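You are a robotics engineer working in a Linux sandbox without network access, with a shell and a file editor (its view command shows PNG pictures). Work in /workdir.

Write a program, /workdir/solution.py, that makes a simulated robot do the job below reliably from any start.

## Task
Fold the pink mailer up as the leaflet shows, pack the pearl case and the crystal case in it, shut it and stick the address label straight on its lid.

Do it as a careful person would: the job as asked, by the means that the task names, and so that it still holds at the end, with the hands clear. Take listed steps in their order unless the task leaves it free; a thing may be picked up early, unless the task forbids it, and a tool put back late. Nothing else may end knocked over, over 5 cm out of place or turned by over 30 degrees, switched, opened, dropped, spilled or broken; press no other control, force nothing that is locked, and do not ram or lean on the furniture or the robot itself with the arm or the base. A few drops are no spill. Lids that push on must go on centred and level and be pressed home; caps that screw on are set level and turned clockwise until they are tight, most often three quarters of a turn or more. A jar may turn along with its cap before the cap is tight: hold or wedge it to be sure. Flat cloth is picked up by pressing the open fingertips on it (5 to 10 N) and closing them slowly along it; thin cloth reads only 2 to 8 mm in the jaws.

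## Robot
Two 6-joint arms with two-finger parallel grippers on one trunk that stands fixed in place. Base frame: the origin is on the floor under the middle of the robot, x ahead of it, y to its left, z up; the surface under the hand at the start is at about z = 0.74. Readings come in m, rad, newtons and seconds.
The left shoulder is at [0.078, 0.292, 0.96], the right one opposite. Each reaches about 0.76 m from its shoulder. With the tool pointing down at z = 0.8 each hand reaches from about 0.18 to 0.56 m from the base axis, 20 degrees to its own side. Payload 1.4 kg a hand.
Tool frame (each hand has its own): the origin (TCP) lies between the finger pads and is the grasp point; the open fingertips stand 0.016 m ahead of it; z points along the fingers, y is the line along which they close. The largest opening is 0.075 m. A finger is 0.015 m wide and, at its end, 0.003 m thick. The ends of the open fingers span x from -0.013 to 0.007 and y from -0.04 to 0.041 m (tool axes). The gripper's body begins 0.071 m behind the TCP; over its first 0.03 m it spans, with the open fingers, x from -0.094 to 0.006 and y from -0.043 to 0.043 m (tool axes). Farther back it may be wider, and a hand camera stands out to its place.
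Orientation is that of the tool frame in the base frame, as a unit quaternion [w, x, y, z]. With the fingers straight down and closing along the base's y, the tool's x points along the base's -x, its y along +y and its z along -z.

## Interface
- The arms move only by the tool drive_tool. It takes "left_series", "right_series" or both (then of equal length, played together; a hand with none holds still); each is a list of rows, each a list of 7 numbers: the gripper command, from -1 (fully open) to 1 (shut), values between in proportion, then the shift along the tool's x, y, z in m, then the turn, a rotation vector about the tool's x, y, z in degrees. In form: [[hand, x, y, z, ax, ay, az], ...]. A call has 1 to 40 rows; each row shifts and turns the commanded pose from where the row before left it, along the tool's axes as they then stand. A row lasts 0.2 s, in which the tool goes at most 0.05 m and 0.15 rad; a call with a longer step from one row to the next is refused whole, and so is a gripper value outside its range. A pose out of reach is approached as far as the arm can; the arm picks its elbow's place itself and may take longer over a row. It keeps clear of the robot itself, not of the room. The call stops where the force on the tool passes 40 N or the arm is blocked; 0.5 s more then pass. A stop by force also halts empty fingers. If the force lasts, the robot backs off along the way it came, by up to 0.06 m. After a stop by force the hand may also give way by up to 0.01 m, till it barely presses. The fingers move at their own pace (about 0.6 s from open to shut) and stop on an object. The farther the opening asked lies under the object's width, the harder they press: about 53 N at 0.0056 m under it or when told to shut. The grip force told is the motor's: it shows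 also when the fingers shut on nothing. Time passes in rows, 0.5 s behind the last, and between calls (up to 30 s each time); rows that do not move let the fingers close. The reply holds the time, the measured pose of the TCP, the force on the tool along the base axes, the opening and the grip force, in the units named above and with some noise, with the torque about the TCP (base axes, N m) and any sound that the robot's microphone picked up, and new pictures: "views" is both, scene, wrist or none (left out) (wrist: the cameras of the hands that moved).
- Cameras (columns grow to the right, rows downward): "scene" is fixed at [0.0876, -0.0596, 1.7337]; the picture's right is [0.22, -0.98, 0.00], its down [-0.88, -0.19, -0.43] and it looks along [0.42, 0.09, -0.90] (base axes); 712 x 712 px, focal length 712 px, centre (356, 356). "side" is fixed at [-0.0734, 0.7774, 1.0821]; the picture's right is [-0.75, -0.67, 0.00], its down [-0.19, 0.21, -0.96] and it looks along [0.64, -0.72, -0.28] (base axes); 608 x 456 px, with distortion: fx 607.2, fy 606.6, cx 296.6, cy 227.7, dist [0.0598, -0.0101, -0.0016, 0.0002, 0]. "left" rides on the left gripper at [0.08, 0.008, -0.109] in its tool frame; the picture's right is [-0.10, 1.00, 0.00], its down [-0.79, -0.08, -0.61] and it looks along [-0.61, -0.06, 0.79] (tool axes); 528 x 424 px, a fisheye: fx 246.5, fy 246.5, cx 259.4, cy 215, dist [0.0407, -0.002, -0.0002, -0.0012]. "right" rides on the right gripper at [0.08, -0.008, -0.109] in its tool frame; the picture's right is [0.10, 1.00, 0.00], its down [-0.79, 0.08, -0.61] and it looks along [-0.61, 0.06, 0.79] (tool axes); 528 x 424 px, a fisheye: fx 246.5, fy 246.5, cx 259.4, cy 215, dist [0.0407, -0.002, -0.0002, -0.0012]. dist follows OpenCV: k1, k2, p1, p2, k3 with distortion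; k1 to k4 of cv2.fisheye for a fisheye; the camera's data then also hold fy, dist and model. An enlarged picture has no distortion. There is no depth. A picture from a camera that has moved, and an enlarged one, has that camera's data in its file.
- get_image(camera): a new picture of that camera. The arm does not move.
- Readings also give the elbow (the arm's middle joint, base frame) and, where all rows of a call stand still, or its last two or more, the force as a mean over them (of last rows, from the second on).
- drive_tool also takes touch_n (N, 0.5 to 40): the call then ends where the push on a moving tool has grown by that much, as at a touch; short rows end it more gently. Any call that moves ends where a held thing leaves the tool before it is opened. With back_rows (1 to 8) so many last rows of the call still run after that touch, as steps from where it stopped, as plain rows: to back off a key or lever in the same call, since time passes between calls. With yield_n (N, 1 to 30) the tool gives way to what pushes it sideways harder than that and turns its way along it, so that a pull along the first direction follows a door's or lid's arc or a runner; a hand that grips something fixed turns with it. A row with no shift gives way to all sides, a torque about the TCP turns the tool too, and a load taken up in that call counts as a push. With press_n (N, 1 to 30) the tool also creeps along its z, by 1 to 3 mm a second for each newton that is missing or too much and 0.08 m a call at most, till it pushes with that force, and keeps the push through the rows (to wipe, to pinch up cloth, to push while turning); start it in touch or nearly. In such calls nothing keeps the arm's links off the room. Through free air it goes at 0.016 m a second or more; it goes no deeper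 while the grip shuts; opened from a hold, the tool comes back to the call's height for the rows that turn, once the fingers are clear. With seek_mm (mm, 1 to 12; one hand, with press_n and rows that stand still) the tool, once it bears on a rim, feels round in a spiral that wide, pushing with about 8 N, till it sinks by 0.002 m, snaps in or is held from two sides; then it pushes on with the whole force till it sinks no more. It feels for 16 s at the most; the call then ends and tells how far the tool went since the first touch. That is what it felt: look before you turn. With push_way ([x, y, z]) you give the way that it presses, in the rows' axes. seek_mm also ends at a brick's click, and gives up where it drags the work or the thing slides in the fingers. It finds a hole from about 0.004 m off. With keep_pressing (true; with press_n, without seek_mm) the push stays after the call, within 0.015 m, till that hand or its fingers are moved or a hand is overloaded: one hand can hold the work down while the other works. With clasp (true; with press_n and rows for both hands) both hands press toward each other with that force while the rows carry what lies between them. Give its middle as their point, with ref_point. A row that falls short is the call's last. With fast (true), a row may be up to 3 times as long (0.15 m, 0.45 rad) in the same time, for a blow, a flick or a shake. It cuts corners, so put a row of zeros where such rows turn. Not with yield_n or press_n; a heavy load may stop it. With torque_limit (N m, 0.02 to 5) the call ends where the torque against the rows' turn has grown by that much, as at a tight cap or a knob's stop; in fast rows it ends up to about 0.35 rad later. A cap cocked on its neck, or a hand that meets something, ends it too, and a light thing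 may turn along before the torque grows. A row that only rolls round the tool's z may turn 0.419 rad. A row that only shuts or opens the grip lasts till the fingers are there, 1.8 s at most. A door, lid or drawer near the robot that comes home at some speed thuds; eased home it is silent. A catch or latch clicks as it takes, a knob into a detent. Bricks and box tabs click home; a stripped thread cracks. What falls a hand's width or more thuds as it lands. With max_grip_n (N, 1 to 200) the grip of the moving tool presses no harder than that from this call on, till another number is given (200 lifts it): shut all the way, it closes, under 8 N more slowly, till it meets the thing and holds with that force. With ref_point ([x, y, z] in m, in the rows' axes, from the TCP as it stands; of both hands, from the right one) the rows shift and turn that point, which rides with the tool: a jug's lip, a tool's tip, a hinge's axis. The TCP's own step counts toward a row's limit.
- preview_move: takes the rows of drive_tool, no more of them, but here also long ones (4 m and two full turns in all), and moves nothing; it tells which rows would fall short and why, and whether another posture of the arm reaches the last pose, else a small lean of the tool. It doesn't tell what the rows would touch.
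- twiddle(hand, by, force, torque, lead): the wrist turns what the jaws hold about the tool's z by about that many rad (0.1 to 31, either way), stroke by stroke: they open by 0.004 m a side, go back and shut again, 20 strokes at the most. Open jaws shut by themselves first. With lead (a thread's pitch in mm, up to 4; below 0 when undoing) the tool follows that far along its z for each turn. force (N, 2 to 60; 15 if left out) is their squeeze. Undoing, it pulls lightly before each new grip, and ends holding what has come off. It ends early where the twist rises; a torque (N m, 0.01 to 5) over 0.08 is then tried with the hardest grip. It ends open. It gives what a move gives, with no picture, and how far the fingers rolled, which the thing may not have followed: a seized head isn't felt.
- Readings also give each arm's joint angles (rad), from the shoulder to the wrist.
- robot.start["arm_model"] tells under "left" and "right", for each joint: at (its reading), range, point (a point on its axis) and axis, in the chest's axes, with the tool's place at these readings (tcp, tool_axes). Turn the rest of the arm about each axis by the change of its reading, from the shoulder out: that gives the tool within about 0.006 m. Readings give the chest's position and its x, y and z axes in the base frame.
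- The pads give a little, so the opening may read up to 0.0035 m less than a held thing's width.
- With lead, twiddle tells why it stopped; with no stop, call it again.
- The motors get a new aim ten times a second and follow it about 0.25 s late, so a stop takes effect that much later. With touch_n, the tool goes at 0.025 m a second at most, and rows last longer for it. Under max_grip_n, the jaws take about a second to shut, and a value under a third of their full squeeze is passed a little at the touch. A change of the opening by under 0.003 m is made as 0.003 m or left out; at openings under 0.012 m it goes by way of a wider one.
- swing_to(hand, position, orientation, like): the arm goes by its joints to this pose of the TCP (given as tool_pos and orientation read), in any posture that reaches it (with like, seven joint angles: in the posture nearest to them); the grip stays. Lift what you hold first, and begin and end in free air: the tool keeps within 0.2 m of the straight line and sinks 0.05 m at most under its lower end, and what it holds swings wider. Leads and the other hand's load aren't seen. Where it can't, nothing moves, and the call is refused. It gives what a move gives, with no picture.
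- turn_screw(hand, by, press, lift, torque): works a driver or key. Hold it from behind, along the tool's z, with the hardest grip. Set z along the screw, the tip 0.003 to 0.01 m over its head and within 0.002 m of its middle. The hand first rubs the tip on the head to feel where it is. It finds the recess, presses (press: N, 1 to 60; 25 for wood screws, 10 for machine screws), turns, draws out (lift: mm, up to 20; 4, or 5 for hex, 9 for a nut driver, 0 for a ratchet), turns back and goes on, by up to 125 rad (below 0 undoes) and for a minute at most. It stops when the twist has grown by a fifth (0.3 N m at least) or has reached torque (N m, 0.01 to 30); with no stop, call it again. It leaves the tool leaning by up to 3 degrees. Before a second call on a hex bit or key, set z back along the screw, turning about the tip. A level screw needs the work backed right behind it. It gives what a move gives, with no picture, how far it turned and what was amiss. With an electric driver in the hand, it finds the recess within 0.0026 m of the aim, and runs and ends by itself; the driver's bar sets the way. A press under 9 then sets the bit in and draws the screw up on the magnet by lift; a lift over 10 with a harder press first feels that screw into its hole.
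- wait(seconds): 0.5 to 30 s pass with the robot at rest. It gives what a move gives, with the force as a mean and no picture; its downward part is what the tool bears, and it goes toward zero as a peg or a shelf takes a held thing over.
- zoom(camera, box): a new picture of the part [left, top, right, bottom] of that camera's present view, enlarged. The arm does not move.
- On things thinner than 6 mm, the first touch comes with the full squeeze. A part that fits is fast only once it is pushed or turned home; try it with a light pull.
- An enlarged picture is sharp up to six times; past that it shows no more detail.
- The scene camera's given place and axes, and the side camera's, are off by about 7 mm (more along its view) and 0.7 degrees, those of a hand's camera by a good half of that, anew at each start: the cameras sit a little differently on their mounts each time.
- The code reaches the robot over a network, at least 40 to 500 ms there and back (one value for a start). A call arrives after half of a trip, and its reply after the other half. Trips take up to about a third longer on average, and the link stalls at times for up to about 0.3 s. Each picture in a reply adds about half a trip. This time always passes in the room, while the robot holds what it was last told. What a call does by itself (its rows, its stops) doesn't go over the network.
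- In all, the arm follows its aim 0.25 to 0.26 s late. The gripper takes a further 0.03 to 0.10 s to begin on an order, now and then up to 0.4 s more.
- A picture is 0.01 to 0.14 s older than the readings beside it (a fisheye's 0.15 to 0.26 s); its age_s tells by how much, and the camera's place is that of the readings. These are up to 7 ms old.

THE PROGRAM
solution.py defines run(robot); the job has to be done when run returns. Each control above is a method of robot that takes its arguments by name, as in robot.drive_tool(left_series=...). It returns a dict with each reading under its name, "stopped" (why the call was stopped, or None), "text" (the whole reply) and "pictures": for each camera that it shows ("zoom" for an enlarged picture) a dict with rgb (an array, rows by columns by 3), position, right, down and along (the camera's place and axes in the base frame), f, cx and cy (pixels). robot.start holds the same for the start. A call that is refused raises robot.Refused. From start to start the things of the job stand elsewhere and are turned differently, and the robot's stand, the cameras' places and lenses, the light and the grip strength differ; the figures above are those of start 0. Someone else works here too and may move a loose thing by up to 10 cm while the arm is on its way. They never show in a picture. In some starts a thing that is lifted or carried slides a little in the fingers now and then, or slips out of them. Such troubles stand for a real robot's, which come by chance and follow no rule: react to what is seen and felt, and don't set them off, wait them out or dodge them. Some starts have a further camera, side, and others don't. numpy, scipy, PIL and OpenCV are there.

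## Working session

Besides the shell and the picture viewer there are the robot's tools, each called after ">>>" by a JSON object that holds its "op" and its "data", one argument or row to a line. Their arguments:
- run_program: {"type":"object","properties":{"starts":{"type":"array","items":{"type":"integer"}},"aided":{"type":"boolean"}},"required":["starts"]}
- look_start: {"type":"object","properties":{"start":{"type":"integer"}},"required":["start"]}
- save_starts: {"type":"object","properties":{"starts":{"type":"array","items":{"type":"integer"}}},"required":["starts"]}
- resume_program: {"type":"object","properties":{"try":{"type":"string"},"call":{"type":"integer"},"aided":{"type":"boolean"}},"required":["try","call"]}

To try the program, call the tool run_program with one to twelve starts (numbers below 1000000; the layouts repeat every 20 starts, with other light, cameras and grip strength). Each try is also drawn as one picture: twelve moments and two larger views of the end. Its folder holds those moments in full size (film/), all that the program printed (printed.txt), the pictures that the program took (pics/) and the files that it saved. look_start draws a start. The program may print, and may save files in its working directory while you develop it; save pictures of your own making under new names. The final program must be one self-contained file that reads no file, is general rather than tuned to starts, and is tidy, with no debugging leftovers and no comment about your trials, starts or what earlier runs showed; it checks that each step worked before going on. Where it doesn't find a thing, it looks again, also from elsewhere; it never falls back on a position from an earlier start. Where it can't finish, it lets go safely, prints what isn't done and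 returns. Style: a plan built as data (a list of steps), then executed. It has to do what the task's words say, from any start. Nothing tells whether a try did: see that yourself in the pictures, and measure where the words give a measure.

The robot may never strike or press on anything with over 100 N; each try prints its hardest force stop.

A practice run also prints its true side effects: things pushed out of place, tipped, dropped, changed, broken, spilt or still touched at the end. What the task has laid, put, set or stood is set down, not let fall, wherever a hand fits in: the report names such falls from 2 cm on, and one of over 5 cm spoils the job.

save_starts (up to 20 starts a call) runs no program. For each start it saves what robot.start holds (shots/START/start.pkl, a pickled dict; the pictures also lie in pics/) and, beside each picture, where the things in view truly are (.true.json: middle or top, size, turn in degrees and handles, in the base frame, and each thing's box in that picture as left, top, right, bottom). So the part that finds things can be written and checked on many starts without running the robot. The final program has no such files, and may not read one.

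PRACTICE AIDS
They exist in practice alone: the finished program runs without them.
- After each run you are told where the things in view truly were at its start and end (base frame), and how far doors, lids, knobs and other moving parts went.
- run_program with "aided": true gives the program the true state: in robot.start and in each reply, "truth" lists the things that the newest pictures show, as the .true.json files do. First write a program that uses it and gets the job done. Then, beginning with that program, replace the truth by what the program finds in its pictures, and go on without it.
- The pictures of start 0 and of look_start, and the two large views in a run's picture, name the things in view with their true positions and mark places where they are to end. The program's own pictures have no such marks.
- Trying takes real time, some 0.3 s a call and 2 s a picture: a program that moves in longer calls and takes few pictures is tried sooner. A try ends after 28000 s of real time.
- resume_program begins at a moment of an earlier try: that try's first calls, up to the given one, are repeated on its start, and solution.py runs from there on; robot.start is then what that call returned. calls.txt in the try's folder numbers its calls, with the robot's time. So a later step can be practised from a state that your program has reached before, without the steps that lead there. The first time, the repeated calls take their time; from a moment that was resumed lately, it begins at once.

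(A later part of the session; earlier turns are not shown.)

```bash
cd /workdir/dev; sed -n 331,621p p_job.py; cat n_cases.py
```

```text
    def shift(self, route):
        """Take the mailer along the route, or along its first part: by its front wall if that stands free."""
        if self.busy:
            return self.tow(route)
        reach = {hand: np.cumprod(self.slack(rehearse(take_front(hand)), route) > 0).sum() for hand in HANDS}
        hand, shut = max(reach, key=reach.get), self.angles['lid'] > 45
        if shut or self.angles['front'] < 70 or reach[hand] < 3:
            return self.drag('mailer', route, card_points(self.angles) + CARD / 2 * UP, 0.0545 if shut else CARD)
        self.perform(take_front(hand))
        self.tow(route[:reach[hand]])
        self.perform(release_front(hand))

    def tow(self, route):
        """Lead the mailer along the route with the hand that holds it."""
        (hand, grip), = self.busy.items()
        self.go(hand, [moved(grip._replace(push=FREE), pose) for pose in route] + [moved(grip, route[-1])], step=0.008, rest=2)
        self.poses['mailer'] = route[-1]

    def strokes(self, name, route, points, height):
        """For each hand, ways to bear on a thing's level top while it goes along the route: (steps that work, tips, axes)."""
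        top = cKDTree(points[np.abs(points[:, 2] - height) < 0.003, :2])
        off = cKDTree(AROUND[top.query(AROUND)[0] > 0.007])
        raised = cKDTree(np.vstack([points[points[:, 2] > height + 0.004], UP]))
        spots = top.data[np.unique((top.data / 0.025).round(), axis=0, return_index=True)[1]]
        way = [np.c_[spots, np.full(len(spots), height)]]
        for a, b in zip(route, route[1:]):
            way.append(way[-1] + (in_room(b, way[-1]) - in_room(a, way[-1])) @ placed(b)[1] * (1 / FOLLOWING - 1))
        tips, (origins, turns) = in_room(route, way), placed(route)
        gone = np.linalg.norm(tips - tips[0], axis=-1)
        footing = np.minimum(off.query(np.array(way)[..., :2])[0] - 0.014 - 0.1 * gone, 0.12 - gone)
        strokes = {hand: [] for hand in HANDS}
        for hand, (body, tilt, lean) in product(set(HANDS) - set(self.carried), BEARINGS):
            axes = stance(SIGN[hand] * body, tilt, SIGN[hand] * lean)
            ends = tips + 0.005 * np.sin(np.radians(tilt)) * UP
            balls = (hull(ends, axes, 0.014) - origins[:, None, None]) @ turns[:, None]
            rooms = [self.leeway(hand, ends + over * UP, np.broadcast_to(axes, ends.shape + (3,)), 0.014, self.blocks(name).values())
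                     for over in (0, 0.07)] + [footing, (raised.query(balls, distance_upper_bound=0.06)[0] - BALLS).min(-1) - 0.004]
            steps = np.cumprod(np.min(rooms, 0) > 0, 0).sum(0)
            strokes[hand] += [(count, ends[:, i], axes) for i, count in enumerate(steps) if count > 2]
        return strokes

    def drag(self, name, route, points, height):
        """Slide a thing along the first part of the route under the fingertips: of both hands if they can, for one cannot turn it."""
        strokes = self.strokes(name, route, points, height)
        teams = [(0.01 * one[0], {hand: one}) for hand in HANDS for one in strokes[hand]]
        teams += [(min(a[0], b[0]) + 25 * min(np.linalg.norm(a[1][0] - b[1][0]), 0.24), {'left': a, 'right': b})
                  for a in strokes['left'] for b in strokes['right'] if a[1][0, 1] > b[1][0, 1] + 0.09]
        for _, team in sorted(teams, key=lambda team: -team[0]):
            count = min(steps for steps, _, _ in team.values())
            poses = {hand: (tips[:count], np.array([axes] * count), 0.014) for hand, (_, tips, axes) in team.items()}
            if len(team) == 1 or apart(self.rig.arms, poses).min() > APART:
                break
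        else:
            raise Trouble(f'no hand can slide the {name}')
        log('  drag', name, count, 'of', len(route), [(h, t[0].round(2), a[0][:, 0].round(1)) for h, (t, a, _) in poses.items()])

        def over(hand, i, height, force=0, pull=0, rows=1):
            tips, axes, gap = poses[hand]
            return Aim(tips[i] + height * UP, axes[i], gap, push(pull * unit(tips[i] - tips[i - 1]) - force * UP), rows)

        for hand in team:
            self.swing(hand, over(hand, 0, 0.07))
        self.busy.update(dict.fromkeys(team))
        self.play({h: [over(h, 0, 0.005), over(h, 0, 0, rows=2), over(h, 0, 0, 5.5)] for h in team}, rest=1)
        self.play({h: [over(h, i, 0, 5.5, 3.3) for i in range(1, count)] for h in team}, step=0.012, rest=2)
        self.poses[name] = route[count - 1]
        self.play({h: [over(h, -1, 0, 3), over(h, -1, 0), over(h, -1, 0.07)] for h in team})
        for hand in team:
            self.leave(hand, [])

    # ------------------------------------------------------------ moving the cases

    def ways_to_take(self, name, candidates):
        """Those of the grips by which the case can be taken, each with its leeway."""
        pose, blocks, card = self.poses[name][None], self.blocks(name).values(), self.card()
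        rated = [(self.slack(rehearse(take(name, grip, 2)), pose, blocks, card)[0], grip) for grip in candidates]
        return [(min(room, AMPLE), grip) for room, grip in rated if room > 0]

    def carry(self, name, grip, goal, floor=0):
        """Take a case to the goal, or back to where it was if it cannot be set down there."""
        start = self.poses[name]
        try:
            self.perform(take(name, grip), name)
            self.poses[name] = goal
            self.perform(put(name, grip, floor), name)
        except Trouble:
            if grip.hand in self.carried and self.holds(grip.hand, grip.width / 1000):
                self.poses[name] = start
                self.play({grip.hand: [Aim(np.r_[self.rig.aim[grip.hand].tip[:2], TABLE + CARRY / 1000], push=FREE)]})
                self.perform(put(name, grip), name)
            self.carried.clear()
            raise

    def stow(self, names, swept):
        """Set one of these cases down well away from the swept points, where it will be easy to pack."""
        self.locate(*names)
        away = cKDTree(swept[swept[:, 2] < TABLE + 0.06, :2]).query(SPOTS[:, :2])[0]
        for name in names:
            blocks, free = self.blocks(name).values(), self.bare(name)
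            merit = np.minimum(away, 0.14) - 0.15 * np.linalg.norm(SPOTS[:, :2] - self.poses[name][:2], axis=1)
            spots = SPOTS[np.argsort(-np.where((free > 0.055) & (away > 0.055), merit, -1))[:30]]
            goals = (spots[:, None] + np.arange(0, 180, 20)[:, None] * UP).reshape(-1, 3)
            handy = np.max([self.slack(rehearse(take(name, grip)), goals, blocks) for grip in grips(name, [PACKING_LEAN])], 0)
            for _, grip in sorted(self.ways_to_take(name, grips(name, (20, 35, 5, 50, -15), True)), key=lambda way: -way[0]):
                both = np.concatenate([goals, goals + 180 * UP])
                room = np.minimum(self.slack(rehearse(put(name, grip)), both, blocks), np.tile(handy, 2))
                if room.max() > 0.005:
                    goal = both[np.argmax(np.minimum(room, AMPLE) - 0.0003 * np.tile(np.arange(len(goals)) // 9, 2))]
                    log('  stow', name, self.poses[name].round(3), grip, goal.round(3))
                    return self.carry(name, grip, goal)
        self.fetch(names[0])

    def bare(self, name):
        """How much bare table there is round each spot, if this case is not counted."""
        places = SPOTS + TABLE * UP
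        return np.min([on_map(self.room.top, places), self.room.clearance(places), from_blocks(self.blocks(name).values(), places) - 0.02], 0)

    def fetch(self, name):
        """Slide a case that no hand can take to the nearest spot where one can."""
        start, blocks, card = self.poses[name], self.blocks(name).values(), self.card()
        goals = SPOTS[(self.bare(name) > 0.045) & (card.query(SPOTS + TABLE * UP)[0] > 0.05)] + start * UP
        room = np.max([self.slack(rehearse(take(name, grip, 2)), goals, blocks, card) for grip in grips(name, (35, 5))], 0)
        goal = goals[np.argmax(np.minimum(room, AMPLE) - 0.15 * np.linalg.norm(goals - start, axis=1))]
        length, width, height = CASES[name]
        top = AROUND[(np.abs(AROUND) < [length / 2, width / 2]).all(1)]
        self.drag(name, np.linspace(start, goal, 12), np.c_[top, np.full(len(top), height)], height)


# ---------------------------------------------------------------- the steps; each one checks that it has worked

def measure(job):
    job.poses['mailer'] = calibrate(job.rig)


def survey(job):
    views = job.locate('label', *CASES, least=3)
    job.room = Room(views, job.poses['mailer'], Block(feeder_pose(job.poses['label']), FEEDER))
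    job.look()


def bend(job, wanted, moves, *arguments):
    """Make the moves unless the creases are at the wanted angles already: {crease: (least, usual, most)}."""
    def amiss():
        return [name for name, (least, _, most) in wanted.items() if not least <= job.angles[name] <= most]

    job.working = list(wanted)
    if amiss():
        job.make_room(moves(job, *arguments))
        job.perform(moves(job, *arguments))
        job.look({name: usual for name, (_, usual, _) in wanted.items()})
    for name in amiss():
        raise Trouble(f'the {name} stands at {job.angles[name]:.0f} degrees')


def lock(job, hand, moves):
    """Roll a side wall over and lock it."""
    job.working = ['back'] + [f'{hand} {name}' for name in ('outer', 'top', 'inner')]
    if job.kept or not latched(job, hand):
        job.make_room(moves(job))
        job.perform(moves(job))
    job.look(dict.fromkeys(job.working, 89.7))
    job.expect(min(job.angles[name] for name in job.working) > 80, f'the {hand} wall has not locked')


def pack(job, name, place):
    """Take a case and set it down on the tray's floor, `place` mm right of the middle."""
    def in_tray(grip):
        return np.r_[in_room(job.poses['mailer'], [(place / 1000, 0.004, 0)])[0, :2], job.poses['mailer'][2] + 90 - grip.body]

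    for _ in range(5):
        job.locate(name)
        corners = in_room(job.poses[name], [(x, y, 0) for x in (-0.5, 0.5) for y in (-0.5, 0.5)] * np.array(CASES[name]))
        if from_blocks([Block(job.poses['mailer'], TRAY_FLOOR, -0.01)], corners).max() < 0:
            return job.packed.add(name)
        job.make_room([go('left', *[aim((place, 4, z), pointing(0, PACKING_LEAN, 180), 55) for z in (7, CARRY)])])
        ways = [(min(room, job.slack(rehearse(put(name, grip, 1.6)), in_tray(grip)[None])[0]), grip)
                for room, grip in job.ways_to_take(name, grips(name, [PACKING_LEAN]))]
        room, grip = max(ways, default=(0, None))
        log('  pack', name, room, grip)
        if room > 0:
            job.carry(name, grip, in_tray(grip), 1.6)
        else:
            job.stow([name], job.card().data)
        job.look()
    raise Trouble(f'the {name} is not in the mailer')


def peel_label(job):
    job.locate('label')
    job.room.feeder = Block(feeder_pose(job.poses['label']), np.subtract(FEEDER, 0.014))     # now the fingers have to come close to it
    for pinch in PINCHES:
        if job.slack(rehearse(peel(pinch)), job.poses['label'][None])[0] > 0 and job.rating(rehearse(stick(pinch)), STATIONS).max() > 0.005:
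            break
    else:
        raise Trouble('no hand can reach the label')
    log('  pinch', pinch)
    job.pinch = pinch
    job.make_room(stick(pinch))
    job.perform(peel(pinch), 'label')
    job.busy.clear()
    job.withdraw(pinch.hand)
    views = [job.rig.see(name) for name in (pinch.hand, *job.rig.fixed)]
    share = borne_out(views, label_edges(views, job.poses['label'], FEEDER[2]), OF_LABEL, 0.002)
    log('  note left on feeder', round(share, 2))
    if share > 0.5:
        job.carried.clear()
        raise Trouble('the label is still on its feeder')


def label_on_lid(job):
    """Where on the lid the label lies (mm)."""
    views, (origin, axes) = job.look(), placed(job.poses['mailer'])
    pose, share = fit_label(views, np.r_[(origin + axes @ np.r_[LABEL_AT, 0] / 1000)[:2], job.poses['mailer'][2]], LID_TOP / 1000)
    log_case(job, views, 'label', (pose, share))
    if share < 0.4:
        raise Trouble('the label is not on the lid')
    return 1000 * (axes.T @ (placed(pose)[0] - origin))[:2]


def stick_label(job):
    if job.carried:
        job.make_room(stick(job.pinch))
        job.perform(stick(job.pinch))
    label_on_lid(job)


def smooth_label(job):
    middle = label_on_lid(job)
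    job.make_room(smooth('left', middle))
    job.perform(smooth('left', middle))
    label_on_lid(job)


# ---------------------------------------------------------------- the plan

PLAN = [('measure the arms against the mailer', measure),
        ('look round', survey),
        *[(f'loosen the {h} inner wall', bend, {f'{h} inner': (13, 19, 180)}, flip, h, f'{h} inner', 0, 0, 42) for h in HANDS],
        *[step for h in HANDS for step in (
            (f'lift the {h} back ear', bend, {f'{h} back ear': (6.5, 10, 180)}, flip, h, f'{h} back ear', 72, 0, 33),
            (f'fold the {h} back ear', bend, {f'{h} back ear': (88, 98, 125)}, sweep, h, f'{h} back ear', 74, 0, 25, 0, 163,
             (-SIDE[h] * 45, -20), pointing(0, 15, SIDE[h] * 90), 1.2))],
        ('lift the front wall', bend, {'front': (11, 18, 180)}, flip, 'left', 'front', -70, -90, 35),
        ('raise the front wall', bend, {'front': (81, 89, 98)}, sweep, 'left', 'front', -66, -90, 1, 75, 159, (55, 0), pointing(0, 32, -90), 3.5),
        *[(f'fold the {h} front ear', bend, {f'{h} front ear': (86, 98, 135)}, fold_front_ear, h) for h in HANDS[::-1]],
        ('lift the back wall', bend, {'back': (24, 35, 95)}, lift_back),
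        ('lock the left side wall', lock, 'left', lock_left),
        ('lock the right side wall', lock, 'right', lock_right),
        ('pack the crystal case', pack, 'crystal case', 30),
        ('pack the pearl case', pack, 'pearl case', -30),
        *[(f'fold the {h} wing', bend, {f'{h} wing': (83, 91, 100)}, fold_wing, h) for h in HANDS[::-1]],
        ('fold the tuck flap', bend, {'tuck': (52, 62, 130)}, fold_tuck),
        ('shut the lid', bend, {'lid': (85, 90, 95)}, shut),
        ('peel the label off its feeder', peel_label),
        ('lay the label on the lid', stick_label),
        ('press the label on', smooth_label)]
TRIES = 6


def attempt(job, step, *arguments):
    """Carry a step out, afresh after each trouble. Returns the last trouble, or None if the step is done."""
    job.working, job.rig.barred = [], {hand: [] for hand in HANDS}
    for count in range(TRIES):
        try:
            if count and job.room:
                job.recover()
                job.look({name: job.angles[name] for name in job.working})
            return step(job, *arguments)
        except Trouble as trouble:
            log('  TROUBLE', trouble)
            last = trouble
    return last


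def let_go(job):
    """Leave everything lying, with the hands clear."""
    job.kept = None
    job.recover()
    if job.carried:
        job.perform(put_back(job.pinch), 'label')


def run(robot):
    job = Job(robot)
    for done, (name, *step) in enumerate(PLAN):
        trouble = attempt(job, *step)
        if trouble:
            print(f'Could not {name}: {trouble}. Not done: ' + '; '.join(name for name, *_ in PLAN[done:]) + '.')
            attempt(job, let_go)
            return
    print('The mailer is folded, packed, shut and labelled.')


# ---------------------------------------------------------------- the cases

Grip = namedtuple('Grip', 'hand body lean width')
PACKING_LEAN = 35
CARRY = 85      # height at which a case passes over the tray's walls, mm


def grips(name, leans, across_length=False):
    """Ways to hold a case by two sides, with the hand leaning along them."""
    length, width, _ = np.array(CASES[name]) * 1000
    bodies = {0: width, 180: width} | ({90: length, -90: length} if across_length and length < 60 else {})
    return [Grip(hand, body, lean, size) for lean in leans for hand in HANDS for body, size in bodies.items()]


def on_case(grip, height, opened=None, force=0, rows=1):
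    gap = 0 if opened is None else min(grip.width + opened, 75)
    return aim((0, 0, 5 + height), stance(grip.body, grip.lean, grip.body + 180), gap, force=-force * UP, rows=rows)


def take(name, grip, floor=0):
    yield approach(grip.hand, on_case(grip, floor + 70, 22), name)
    yield go(grip.hand, on_case(grip, floor + 18, 22), rest=1, settle=True)
    yield go(grip.hand, on_case(grip, floor, 22), rest=2)
    yield go(grip.hand, on_case(grip, floor), rest=3, max_grip_n=45)
    yield held(grip.hand, name, grip.width)
    yield go(grip.hand, on_case(grip, floor + 20), on_case(grip, CARRY), step=0.02)


def put(name, grip, floor=0):
    yield approach(grip.hand, on_case(grip, CARRY), 'mailer' if floor else None)
    yield go(grip.hand, on_case(grip, floor + 10), step=0.015, rest=1, settle=True)
    yield held(grip.hand, name, grip.width)
    yield go(grip.hand, on_case(grip, floor, rows=2), on_case(grip, floor, force=2), rest=2)
    yield leave(grip.hand, on_case(grip, floor), on_case(grip, floor, 9, rows=4), on_case(grip, floor + 20, 9), on_case(grip, 95, 9), step=0.02)


# ---------------------------------------------------------------- the label

Pinch = namedtuple('Pinch', 'hand side tilt roll')      # the side that the gripper's body is on, and how the hand leans
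PINCHES = [Pinch(hand, side, tilt, roll) for roll in (0, 20, 40, 60) for tilt in (35, 28, 22) for side in (1, -1) for hand in HANDS]
LID_TOP = 54.5
LABEL_AT = (20, 2.5)    # where the leaflet shows the label's middle on the lid, mm


def pinching(pinch, tilt):
    """The hand's axes with the label running out of the fingers along y and downward."""
    return pointing(pinch.side * 90, tilt, 180) @ turn(Y, pinch.roll)


def on_feeder(pinch, along, height, gap=0, rows=1):
    """An aim for the lower fingertip, from the label's overhanging end."""
    return aim((0, along - 500 * LABEL[1], 1000 * FEEDER[2] + height), pinching(pinch, pinch.tilt), gap, -Y, rows=rows)


def peel(pinch):
    """Scoop up the end that overhangs the feeder, and draw the label off."""
    def at(*how):
        return on_feeder(pinch, *how)

    def scooping(*stages, **options):
        return go(pinch.hand, *[at(8 + 7 * t, -12 + 14 * t, 30 * (1 - t), 2) for t in stages], step=0.005, rest=2, **options)

    yield approach(pinch.hand, at(-25, 30, 30), 'label')
    yield go(pinch.hand, at(-8, -12, 30), rest=1, settle=True)
    yield go(pinch.hand, at(7.5, -12, 30), step=0.005, rest=2)
    yield scooping(0.15, 0.3, 0.45, 0.6)
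    yield scooping(0.8, 1, max_grip_n=30)
    yield held(pinch.hand, 'label', 0)
    yield go(pinch.hand, at(19, 15), at(28, 35), at(35, 60), at(35, 90), step=0.005, rest=1)


def put_back(pinch):
    stages = [(35, 90), (35, 60), (28, 35), (19, 15), (15, 2), (15, 2, 10, 3), (0, 0, 10), (-8, 30, 10)]
    yield approach(pinch.hand, on_feeder(pinch, *stages[0]), None)
    yield leave(pinch.hand, *[on_feeder(pinch, *stage) for stage in stages], step=0.005)


def stick(pinch):
    """Lay the label down from its far end on, hold it there with the other hand and slip the fingers out."""
    hand, helper, reach = pinch.hand, OTHER[pinch.hand], 59.5

    def at(angle, gap=0, back=0, height=0, rows=1):
        end = np.array([LABEL_AT[0], LABEL_AT[1] + 33, LID_TOP])
        return aim(end + turn(X, -angle) @ (-reach * Y) - back * Y + height * UP, pinching(pinch, 50), gap, -Y, rows=rows)

    def pin(height, force=0, rows=1):
        axes = pointing(SIDE[helper] * 90, 30, -SIDE[helper] * 90)
        return aim((LABEL_AT[0], LABEL_AT[1] + 14, LID_TOP + height), axes, force=-force * UP, rows=rows)

    yield approach(hand, at(43, height=45))
    yield go(hand, at(43, height=8), rest=1, settle=True)
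    yield go(hand, at(40), step=0.005, rest=2)
    yield go(hand, *[at(a) for a in np.linspace(40, 5, 8)], step=0.005, rest=2)
    yield approach(helper, pin(60))
    yield go(helper, pin(6), rest=1)
    yield go(helper, pin(0), pin(0, 5), step=0.005, rest=2)
    yield go(hand, at(5, 10, rows=3), at(5, 10, 12, 1), at(5, 10, 30, 1), step=0.005, rest=1)
    yield leave(hand, at(5, 10, 45, 10), at(5, 10, 45, 60), step=0.01)
    yield leave(helper, pin(0), pin(60))


def smooth(hand, middle):
    """Press the label on all along."""
    def at(along, height, force=0, rows=1):
        return aim((middle[0], middle[1] + along, LID_TOP + height), pointing(0), 36, force=-force * UP, rows=rows)

    yield approach(hand, at(30, 60))
    for along in (30, 15, 0, -15, -30):
        yield go(hand, at(along, 8), at(along, 0), at(along, 0, 6, 2), Aim(rows=2), at(along, 0), at(along, 8), step=0.01)
    yield leave(hand, at(-30, 60))
```

```bash
cd /workdir/dev; cat x_lock.py; echo ------; cat x_lk4.py; echo ------; cat y_dev.py; echo -----; cat lk2.py
```

```text
_both=both
def both(job,tag=''):
    A=tang(0); s='left' if STEP[0]==13 else 'right'
    if STEP[0] not in (13,14) or A.get(s+' outer',0)<80: return _both(job,tag)
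    o,a=placed(job.poses['mailer']); m=_P[0].T['mailer']; f=lambda v,n=0:','.join(f'{x:.{n}f}' for x in v)
    p,R=job.rig.where(s)
    log('   .',f"{f(a.T@(p-o)*1000,1)} e {f(a.T@(p-job.rig.aim[s].tip)*1000,1)} r {f(np.degrees(a.T@rotvec(R@job.rig.aim[s].axes.T)),1)} F {f(a.T@job.rig.force(s))} g{job.rig.gap(s)*1000:.0f} box {f(a.T@(np.array(m['centre'])-o)*1000,1)} {wrap(m['yaw']-job.poses['mailer'][2]):.1f}",
        f"o {A[s+' outer']:.1f} t {A[s+' top']:.1f} i {A[s+' inner']:.1f} sum {A[s+' top']+A[s+' inner']:.1f} ears {A[s+' front ear']:.1f} {A[s+' back ear']:.1f} f {A['front']:.1f} b {A['back']:.1f}")
------

def fresh(job,tag):
    job.rig.call('get_image',camera='side'); job.rig.call('get_image',camera='scene'); A=tang(_P[0].n-1); log('  FRESH',tag,{k:A.get(k) for k in ('front','back','left top','left inner','left outer','left front ear','left back ear')},'clicks',job.rig.clicks,'RF',job.rig.force('right').round(1))
Job.fresh=lambda s,tag:fresh(s,tag)
def FR(tag): return Move('fresh',None,(),{'tag':tag})
import inspect
_src=open(__file__).read() if False else None
def roll_side(job, hand, easing=lambda count: ()):
    side = SIDE[hand]
    def under(outer, top, inner, along, off):
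        angles = np.radians(np.cumsum([outer, top, inner]))
        ways = np.c_[np.cos(angles), np.sin(angles)]
        return (92, PIVOT) + np.array([54.6, 5.8, along]) @ ways + off * ways[2, ::-1] * (1, -1)
    def rolling(point, tilt, gap):
        axes = turn(Y, side * tilt) @ pointing(0, np.interp(tilt, [45, 62], [32, 20]), 180)
        return aim((side * point[0], 0, point[1]), axes, gap, -side * X)
    def pressing(spin, lean, tilt, gap, x, y, z, force=0):
        return aim((side * x + slid, y, z), turn(Y, side * tilt) @ pointing(side * spin, lean, 180), gap, side * X + Y, -force * UP)
    def roll(*stations, rest=1, **options):
        return go(hand, *[rolling(*s) for s in stations], step=0.007, swing=0.07, rest=rest, **options)
    def press(*stations, rest=1):
        return go(hand, *[pressing(*s) for s in stations], step=0.005, swing=0.06, rest=rest)
    yield approach(hand, rolling((212, 70), 45, 0))
    yield roll(((210, 7), 45, 0))
    yield roll(((196, 8), 45, 0), ((192, 22), 45, 0), ((185, 36), 45, 0), (under(22, 11, 31, 40, 2), 45, 20),
               (under(37, 17, 36, 38, 2), 45, 50), (under(55, 30, 40, 36, 1), 45, 50), ((76, 77), 45, 52))
    yield roll(((66, 62), 45, 44))
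    yield roll(((64, 46), 36, 38), ((64, 38), 28, 34))
    yield roll(((70, 30), 14, 24))
    yield roll(((78, 28), 4, 15))
    yield roll(((85, 26), 0, 7), rest=3, max_grip_n=12)
    yield hold()
    if REH[0]: return
    slid = if_small(1000 * job.fingertip(hand)[0] - side * 88.5, 9)
    z0 = 1000 * job.fingertip(hand)[2]
    def pinched(z, force, tilt=0):
        return aim((side * 88.5 + slid, 0, z), turn(Y, side * tilt) @ pointing(0, 32, 180), 0, force=-force * UP)
    yield from easing(4)
    for grip in GRIPS:
        yield go(hand, pinched(z0, 0), rest=4, max_grip_n=grip)
        for force in (6, 12, 18, 23):
            yield go(hand, pinched(z0 - force / 5, force), rest=3)
            if latched(job, hand): break
        if latched(job, hand): break
        yield go(hand, pinched(z0, 0), rest=1)
        yield go(hand, pinched(z0, 0)._replace(gap=0.011), pinched(z0+2, 0)._replace(gap=0.011), rest=2)
    yield FR('end')
    yield Move('quit',None,(),{})
def _quit(s): raise ValueError('quit')
Job.quit=_quit
REH=[0]; _reh=rehearse
def rehearse(m,before=()):
    REH[0]=1
    try: return _reh(m,before)
    finally: REH[0]=0

GRIPS=(12,20,35,7)
------

# ================================================================ dev harness
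import pickle, os, traceback, sys, base64, zlib, time
np.set_printoptions(precision=4,suppress=True,linewidth=220)
_LOG=[None]; _P=[None]; DRY=globals().get('DRY'); VERB=[1]
def log(*a):
    if _LOG[0] is None: _LOG[0]=open('log.txt','a')
    print(f'[{_P[0].n if _P[0] else 0}]',*a,file=_LOG[0],flush=True)
def pname(n): return n.replace('pink mailer ','').replace(' wall top',' top').replace(' wall','').replace('lid wing','wing').replace(' flap','').replace('pink ','')
class Proxy:
    def __init__(s,r,n=0): s.r=r; s.n=n; s.start=r.start; s.Refused=r.Refused; s.T={}; s.seen={}; s.eat(r.start)
    def eat(s,rep):
        for t in rep.get('truth',[]): s.T[pname(t['name'])]=t; s.seen[pname(t['name'])]=s.n
    def __getattr__(s,k):
        f=getattr(s.r,k)
        def g(**kw):
            s.n+=1; rep=f(**kw); s.eat(rep)
            extra=[l for l in rep['text'].split('\n') if l and not l.startswith(('left_','right_','time','chest','left joints','right joints','stops so far'))]
            if k=='drive_tool' and (extra or rep['stopped']): log('  !!',str(extra)[:200])
            return rep
        return g
def short(n): return ''.join(w[0] for w in n.split()) if n!='tuck' else 'tk'
def tpose(n): t=_P[0].T[n]; return np.array([*t['centre'][:2],t['yaw']],float)
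def tang(since): return {n:t['now'] for n,t in _P[0].T.items() if 'now' in t and _P[0].seen[n]>=since}
def fa(A): return ' '.join(f'{short(n)}={a:.0f}' for n,a in sorted(A.items()) if abs(a)>1.5)
def both(job,tag=''):
    if 'mailer' not in job.poses: return
    o,a=placed(job.poses['mailer']); m=_P[0].T.get('mailer'); out=[]; f=lambda v,n=0:','.join(f'{x:.{n}f}' for x in v)
    for h in [h for h in job.busy if job.busy[h]]:
        p,R=job.rig.where(h); out.append(f"{h[0].upper()} {f(a.T@(p-o)*1000)} e {f(a.T@(p-job.rig.aim[h].tip)*1000)} F {f(a.T@job.rig.force(h),1)} g{job.rig.gap(h)*1000:.0f}")
    ap=apart(job.rig.arms,{h:job.rig.aim[h][:3] for h in HANDS})
    log('    .',tag,' | '.join(out),f'apart {ap*1000:.0f}' if ap<0.03 else '','|',m and f"box {f(a.T@(np.array(m['centre'])-o)*1000)} {wrap(m['yaw']-job.poses['mailer'][2]):.0f} t{m['tilt']}",fa({n:a for n,a in tang(_P[0].n-1).items() if abs(a-SHOWN.get(n,0))>1.5 and not SHOWN.update({n:a})}))
_go=Job.go; SHOWN={}
def go_(s,h,aims,**k):
    try: _go(s,h,aims,**k)
    finally: both(s,h[0])
Job.go=go_
_see=Rig.see
def see_(s,name,*a,**k):
    v=_see(s,name,*a,**k)
    if v: v.call=_P[0].n; v.name=name
    return v
Rig.see=see_
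def meta(v): return {k:x for k,x in v.__dict__.items() if k in('position','axes','focal','centre','model','dist','size','call','name')}
def record(kind,job,views,**more):
    A=tang(min([v.call for v in views]+[_P[0].n]))
    pickle.dump(dict(kind=kind,views=[meta(v) for v in views],pose=job.poses['mailer'],angles=dict(job.angles),tangles=A,truth={n:t for n,t in _P[0].T.items() if 'now' not in t},busy=list(job.busy),step=STEP[0],**more),open('looks.pkl','ab')); return A
def terr(n,p,per=360):
    n={'label':'address label'}.get(n,n)
    if n not in _P[0].T or p is None: return '?'
    e=p-tpose(n); return f'{e[0]*1000:.0f},{e[1]*1000:.0f},{wrap(e[2],per):.1f}'
def log_look(s,views,bent,pose,A,q):
    T=record('look',s,views,bent=bent); d=pose-s.poses['mailer']
    log('  look',f'{pose[0]*1000:.0f},{pose[1]*1000:.0f},{pose[2]:.0f} d{d[0]*1000:.0f},{d[1]*1000:.0f},{d[2]:.0f} e{terr("mailer",pose)} q{q:.2f}',' '.join(f"{short(n)}={A[n]:.0f}"+(f"/{T[n]:.0f}" if abs(A[n]-T.get(n,A[n]))>2.5 else '') for n in A if n in bent or abs(A[n]-T.get(n,A[n]))>4 or abs(A[n]-s.angles[n])>6))
def log_sight(s,pose,q): log('  sight',f'skew {wrap(pose[2]-s.poses["mailer"][2]):.1f} e{terr("mailer",pose)} q{q:.2f}')
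def log_glance(s,h,name,view,shift,q):
    record('glance',s,[view],name=name,at=s.poses[name],tip=s.rig.aim[h].tip)
    log('  g'+h[0].upper(),','.join(f'{x:.1f}' for x in placed(s.poses[name])[1].T@shift*1000),f'q{q:.2f}')
def log_locate(s,views,name,pose,q):
    record('locate',s,views,name=name); log('  at',name[:5],f'n{len(views)} e{terr(name,pose,360 if name=="label" else 180)} q{q:.2f}')
def log_case(s,views,name,fit):
    record('case',s,views,name=name,at=fit[0]); o,a=placed(s.poses['mailer']); p=a.T@(placed(fit[0])[0]-o)*1000
    log('  in',name[:5],f'{p[0]:.0f},{p[1]:.0f},{wrap(fit[0][2]-s.poses["mailer"][2],180):.1f} e{terr(name,fit[0],180)} q{fit[1]:.2f}')
def log_way(h,room,best):
    if room.min()<min(0.002,room[0]-0.002,room[-1]-0.002): log('  note way',h[0],f'{room.min()*1000:.0f} at {room.argmin()}/{len(room)} ends {room[0]*1000:.0f} {room[-1]*1000:.0f} b{best}')
def dump(job,i):
    r=job.rig.robot; job.rig.robot=None
    d=job.__dict__|{'pinch':job.pinch and tuple(job.pinch),'busy':{h:tuple(a) for h,a in job.busy.items()},'room':job.room and {k:(tuple(v) if k=='feeder' else (v*1000).clip(-120,120).round().astype(np.int8)) for k,v in job.room.__dict__.items()},'rig':job.rig.__dict__|{'barred':0,'arms':{h:a.__dict__ for h,a in job.rig.arms.items()},'aim':{h:tuple(a) for h,a in job.rig.aim.items()},'lenses':{k:{a:b for a,b in v.__dict__.items() if a!='colours'}|{'rgb':None} for k,v in job.rig.lenses.items()}}}
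    pickle.dump((d,i,r.n,r.T),open(f'ck_{i:02d}.pkl','wb')); job.rig.robot=r
def make(cls,d): o=cls.__new__(cls); o.__dict__.update(d); return o
def restore(d,robot):
    job=make(Job,{'skew':0}|d);  job.kept=d.get('kept','left' if d['busy'] else None); job.pinch=job.pinch and Pinch(*job.pinch); job.rig=make(Rig,d['rig']|{'barred':{h:[] for h in HANDS}}); job.rig.arms={h:make(Arm,{'shoulder':a['foot']}|a) for h,a in d['rig']['arms'].items()}; job.rig.robot=robot
    job.rig.aim={h:Aim(*a) for h,a in job.rig.aim.items()}; job.busy={h:Aim(*a) for h,a in job.busy.items()}; job.rig.lenses={k:make(View,v) for k,v in job.rig.lenses.items()}
    job.room=d['room'] and make(Room,{k:(Block(*v) if k=='feeder' else v/1000.) for k,v in d['room'].items()}); return job
STEP=[0]
def run(robot):
    first=0
    if RESUME:
        d,first,n,T=pickle.loads(zlib.decompress(base64.b64decode(RESUME))); _P[0]=robot=Proxy(robot,n); robot.seen=dict.fromkeys(T,0)|robot.seen; robot.T=T|robot.T; job=restore(d,robot)
    else:
        _P[0]=robot=Proxy(robot); job=Job(robot)
    try:
        for i,(name,fn,*args) in enumerate(PLAN):
            if i<first: continue
            if i>=STOP: break
            STEP[0]=i; log('=== step',i,name,f'cpu {time.process_time():.0f}'); ok=not attempt(job,fn,*args)
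            if not ok: log('GIVEN UP'); attempt(job,let_go); return
            dump(job,i+1)
        log('END OK')
    except Exception:
        t=traceback.format_exc().split('\n'); log('Traceback',' < '.join(l.strip()[18:].split(', ',1)[-1] for l in t[::-1] if l.startswith('  File'))[:190],t[-2])
-----
import glob,re,sys
import numpy as np
for f in sorted(sum([glob.glob('../runs/'+a+'*/log.txt') for a in sys.argv[1:]],[])):
    L=open(f).read().split('\n'); step=None; rows=[]; done=False
    for i,l in enumerate(L):
        m=re.search(r'=== step (\d+) (.*) cpu',l)
        if m: step=m[2]; done=False
        if step and 'lock the' in step and not done:
            m=re.search(r'\. (-?[\d.]+),(-?[\d.]+),([\d.]+) e (\S+) r (\S+) F (\S+) g(\d+) box (\S+) (\S+) o (\S+) t (\S+) i (\S+) sum \S+ ears (\S+) (\S+) f (\S+) b (\S+)',l)
            if m and int(m[7])>=56 and float(m[3])<43:
                F=[float(v) for v in m[6].split(',')]; o,t,ii=map(float,m.group(10,11,12))
                a=np.radians(np.cumsum([o,t,ii])); x=92+np.cos(a)@[54.6,5.8,52]
                if F[2]>8 and x>86.2:
                    bx=[float(v) for v in m[8].split(',')]; yaw=np.radians(float(m[9]))
                    p=np.array([float(m[1])-bx[0],float(m[2])-bx[1]]); p=np.array([[np.cos(yaw),np.sin(yaw)],[-np.sin(yaw),np.cos(yaw)]])@p
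                    rows.append((step[9],abs(p[0]),p[1],float(m[3]),float(m[9]),F,t,float(m[15]),float(m[16]),m[4],m[5]))
                    if t>78: done=True
    last=None
    for s in 'lr':
        R=[r for r in rows if r[0]==s]
        if not R: continue
        ok=R[-1][6]>78
        bad=[r for r in R if r[6]<78 and r[5][2]>17]
        if bad: r=bad[0]; print(f[8:20],s,'no ',len(bad),f'x{r[1]:.0f} y{r[2]:.0f} z{r[3]:.0f} yaw{r[4]:.0f} F{r[5]} t{r[6]} f{r[7]} b{r[8]} e{r[9]} r{r[10]}', 'xs',' '.join(f'{q[1]:.0f}' for q in bad[::2][:8]))
        if ok: r=R[-1]; print(f[8:20],s,'YES  ',f'x{r[1]:.0f} y{r[2]:.0f} z{r[3]:.0f} yaw{r[4]:.0f} F{r[5]} t{r[6]} f{r[7]} b{r[8]} e{r[9]} r{r[10]}')
```

```bash
cd /workdir/dev; cat ../runs/087*/log.txt | cut -c1-220 | tail -45; ls ../runs | tail -20
```

```text
[472] === step 13 lock the left side wall cpu 0
[472]   room [  0.326  -0.001 -83.551] -> [  0.39   0.   -90.  ] rating 3
[473]     . l L -42,15,22 e -1,-1,-3 F -1.1,-1.1,5.3 g2  | box 5,64,1 -6 t0 b=31 f=90 lbe=92 lfe=96 li=22 rbe=91 rfe=98
[476]   look 388,0,-90 d-2,0,0 e-2,-1,0.1 q0.77 
[478]   gR -0.8,1.6,0.0 q0.72
[482]     . r L -43,-51,22 e -1,-1,-3 F -0.2,-0.8,6.7 g2 | R 89,63,32 e -0,-1,-0 F -0.5,2.1,-0.5 g26  | box -1,2,1 -0 t0 ri=21
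[483]     . r L -42,-51,22 e -1,-1,-3 F -0.6,-1.0,6.5 g2 | R 89,63,32 e -0,-0,-0 F -0.7,1.7,0.3 g2  | box -1,2,1 -0 t0 
[484]     . r L -42,-50,22 e -1,-0,-3 F -0.7,-0.4,4.3 g2 | R 90,30,25 e 1,-1,-1 F 1.9,-3.5,8.1 g2  | box -1,3,1 1 t0 b=90
[485]     . r L -42,-50,22 e -1,-0,-3 F 1.3,-1.4,4.8 g2 | R 89,30,24 e 0,-1,-2 F 2.3,-4.8,11.2 g2  | box -1,3,1 1 t0 
[486]     . l L -40,-51,95 e 2,2,-0 F -0.7,0.6,-1.4 g24 | R 89,30,24 e -0,-1,-2 F 1.0,-3.6,10.9 g2 apart 23 | box -1,3,1 1 t0 f=86
[488]     . r R 99,33,25 e -0,-0,-1 F 1.1,-2.3,9.5 g2  | box -1,4,1 1 t0 rbe=65
[491]   look 389,-0,-89 d2,-1,1 e-3,-1,0.3 q0.81 b=91 rbe=66 ri=26/21
[493]   gL -4.3,0.9,0.0 q0.78
[494]     . l R 99,30,25 e -0,-0,-1 F 0.9,-0.7,6.9 g2 | L -209,2,6 e 1,2,-1 F 0.3,0.1,-0.5 g0  | box -1,3,1 -0 t0 
[495]    . -92.5,2.0,60.8 e 1.9,2.0,2.2 r 0.3,-0.5,-0.1 F -1,-0,2 g53 box -1.2,2.7,1.0 0.7 o 88.0 t 8.1 i 37.6 sum 45.7 ears 95.9 91.4 f 86.3 b 90.9
[496]    . -79.0,3.8,50.2 e 2.5,3.8,3.8 r 0.5,-0.7,-0.4 F -1,-1,2 g44 box -1.2,2.7,1.0 0.7 o 90.5 t 25.5 i 51.6 sum 77.1 ears 95.9 91.5 f 86.3 b 90.9
[497]    . -74.7,5.6,35.0 e 4.3,5.6,5.0 r 0.7,-1.4,0.2 F 0,-1,1 g34 box -1.2,2.7,1.0 0.7 o 90.5 t 61.2 i 62.7 sum 123.9 ears 95.9 91.5 f 86.3 b 90.9
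[498]    . -78.3,4.8,30.3 e 3.3,4.8,3.2 r 0.9,-1.0,0.1 F 1,0,2 g23 box -0.2,1.7,1.0 0.7 o 87.8 t 77.0 i 73.5 sum 150.5 ears 89.5 89.4 f 86.3 b 90.9
[499]    . -81.1,3.8,29.6 e 4.4,3.8,2.1 r 0.4,-1.1,0.0 F 1,-0,-1 g14 box -0.2,1.7,1.0 0.7 o 89.0 t 85.3 i 81.9 sum 167.2 ears 89.5 89.4 f 86.3 b 90.9
[500]    . -81.8,4.1,29.0 e 6.7,4.1,3.0 r 0.6,-1.9,0.2 F -1,-3,4 g13 box -0.2,1.7,1.0 0.7 o 89.2 t 84.4 i 82.9 sum 167.3 ears 89.5 89.4 f 86.3 b 90.9
[502]    . -82.7,4.8,29.2 e 5.8,4.8,3.2 r 0.8,-1.7,0.4 F -0,-1,3 g13 box -1.2,3.7,1.0 1.7 o 89.5 t 82.2 i 85.8 sum 168.0 ears 89.5 89.5 f 86.3 b 90.9
[503]    . -80.5,3.5,29.9 e 1.4,3.5,0.9 r 0.3,-0.6,0.5 F -1,-0,0 g12 box -0.2,2.7,1.0 1.7 o 90.4 t 77.1 i 92.4 sum 169.5 ears 90.0 90.0 f 86.3 b 90.9
[504]    . -80.6,2.2,27.6 e 1.2,2.2,-0.2 r 0.4,-0.3,0.5 F -2,-1,13 g12 box -0.2,2.7,1.0 1.7 o 90.4 t 77.0 i 92.6 sum 169.6 ears 90.0 90.0 f 86.3 b 90.9
[505]    . -81.6,0.5,21.7 e 0.3,0.5,-4.9 r 0.3,-0.4,0.7 F 0,2,14 g12 box -0.2,2.7,1.0 1.7 o 90.4 t 74.8 i 96.5 sum 171.3 ears 90.0 90.0 f 86.3 b 90.9
[506]    . -85.3,-18.7,7.3 e -3.5,-18.7,-18.2 r -4.6,-0.3,-0.0 F 1,2,4 g9 box -1.4,-4.3,1.0 5.7 o 89.8 t 74.5 i 105.7 sum 180.2 ears 89.5 89.5 f 86.3 b 90.9
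[507]    . -85.8,-20.3,3.0 e -3.9,-20.3,-21.5 r -4.7,-0.7,0.5 F 4,4,9 g9 box -1.4,-4.3,1.0 5.7 o 89.7 t 77.7 i 102.6 sum 180.3 ears 89.5 89.5 f 86.3 b 90.9
[508]    . -87.6,-4.6,23.9 e -5.7,-4.6,-5.1 r -1.4,1.2,1.0 F -2,-0,-4 g8 box -7.2,3.8,13.0 3.7 o 89.7 t 78.1 i 102.3 sum 180.4 ears 89.5 89.5 f 86.3 b 90.9
[509]    . -84.0,0.2,29.9 e -2.2,0.2,-1.1 r -0.2,0.4,0.2 F 0,-1,-2 g11 box -2.1,8.7,2.0 -1.3 o 89.6 t 77.7 i 101.4 sum 179.1 ears 89.5 89.5 f 86.3 b 90.9
[510]    . -83.6,-0.7,28.7 e -1.7,-0.7,-0.4 r -0.3,0.6,0.0 F -1,-1,2 g7 box -1.1,8.7,1.0 -0.3 o 90.2 t 78.1 i 102.3 sum 180.4 ears 89.7 89.7 f 86.3 b 90.9
[511]    . -84.8,-1.2,26.7 e -2.9,-1.2,-1.1 r -0.2,0.4,-0.4 F -1,-2,15 g7 box -1.1,7.7,1.0 -0.3 o 90.2 t 78.0 i 102.3 sum 180.3 ears 89.7 89.7 f 86.3 b 90.9
[512]    . -85.7,-2.8,23.7 e -3.8,-2.8,-3.0 r -0.4,0.9,-0.5 F -3,-5,26 g7 box -1.1,7.7,1.0 -1.3 o 90.4 t 78.3 i 102.0 sum 180.3 ears 89.8 89.8 f 86.3 b 90.9
[513]    . -89.4,-6.7,18.7 e -7.6,-6.7,-6.7 r -1.2,1.7,-0.5 F -3,-5,31 g7 box -1.1,7.7,1.0 -1.3 o 90.4 t 80.7 i 99.7 sum 180.4 ears 90.0 90.0 f 86.3 b 90.9
[514]   !! ['heard: click, click', 'stopped in row 2 (left hand): the force on the tool passed its limit at 45 N (the readings are from after the stop); the commanded pose is now the measured one']
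[514]    . -84.9,2.7,26.1 e 0.0,0.0,0.0 r 0.0,0.0,0.0 F -2,-2,14 g7 box -0.0,10.7,2.0 -1.3 o 90.4 t 83.8 i 96.6 sum 180.4 ears 90.0 90.0 f 86.3 b 90.9
[514]   TROUBLE a hand was stopped: stopped in row 2 (left hand): the force on the tool passed its limit at 45 N (the readings are from after the stop); the commanded pose is now the measured one
[520]   look 373,-16,-74 d-16,-16,15 e-3,-1,-0.2 q0.76 b=89 lo=89 lt=112 li=74/97 rbe=77 ri=26/21
[520]   room [  0.373  -0.016 -74.154] -> [  0.36   0.   -90.  ] rating 14
[521]    . -271.6,20.8,190.4 e -0.9,-0.5,0.4 r -0.2,0.2,0.1 F 0,0,-0 g75 box -14.2,-19.2,1.0 -6.8 o 89.5 t 82.6 i 96.6 sum 179.2 ears 89.5 89.5 f 87.7 b 90.0
[524]   look 348,-9,-81 d-12,-9,9 e-3,-1,0.2 q0.78 ri=27/21
[525]    . -260.8,12.6,190.4 e -0.9,-0.7,0.4 r -0.2,0.2,0.1 F 0,0,-1 g75 box -0.6,2.7,2.0 0.8 o 89.5 t 82.6 i 96.6 sum 179.2 ears 89.5 89.5 f 87.7 b 91.0
[528]   look 349,-10,-80 d0,-1,1 e-2,-2,0.1 q0.76 b=90 rbe=66
[529]    . -261.1,16.5,190.4 e -0.9,-0.7,0.4 r -0.2,0.2,0.1 F 0,2,-0 g75 box -0.9,3.7,1.0 0.9 o 89.5 t 82.6 i 96.6 sum 179.2 ears 89.5 89.5 f 87.8 b 90.6
[530]    . -261.1,16.5,190.4 e -0.9,-0.7,0.4 r -0.2,0.2,0.1 F -0,-0,0 g75 box -0.9,3.7,1.0 0.9 o 89.5 t 82.5 i 96.6 sum 179.1 ears 89.5 89.5 f 87.8 b 90.5
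[536]   look 350,-8,-79 d1,1,1 e-2,-0,-0.1 q0.87 b=90 lfe=90 lo=90 lt=90/82 li=90/97 rbe=95
[536] END OK
078_start37
079_start37
080_start21
080_start28
080_start31
080_start32
080_start37
080_start38
081_start38
082_start38
083_start22
083_start24
083_start30
083_start31
083_start32
083_start38
084_start31
085_start31
086_start31
087_start31
```

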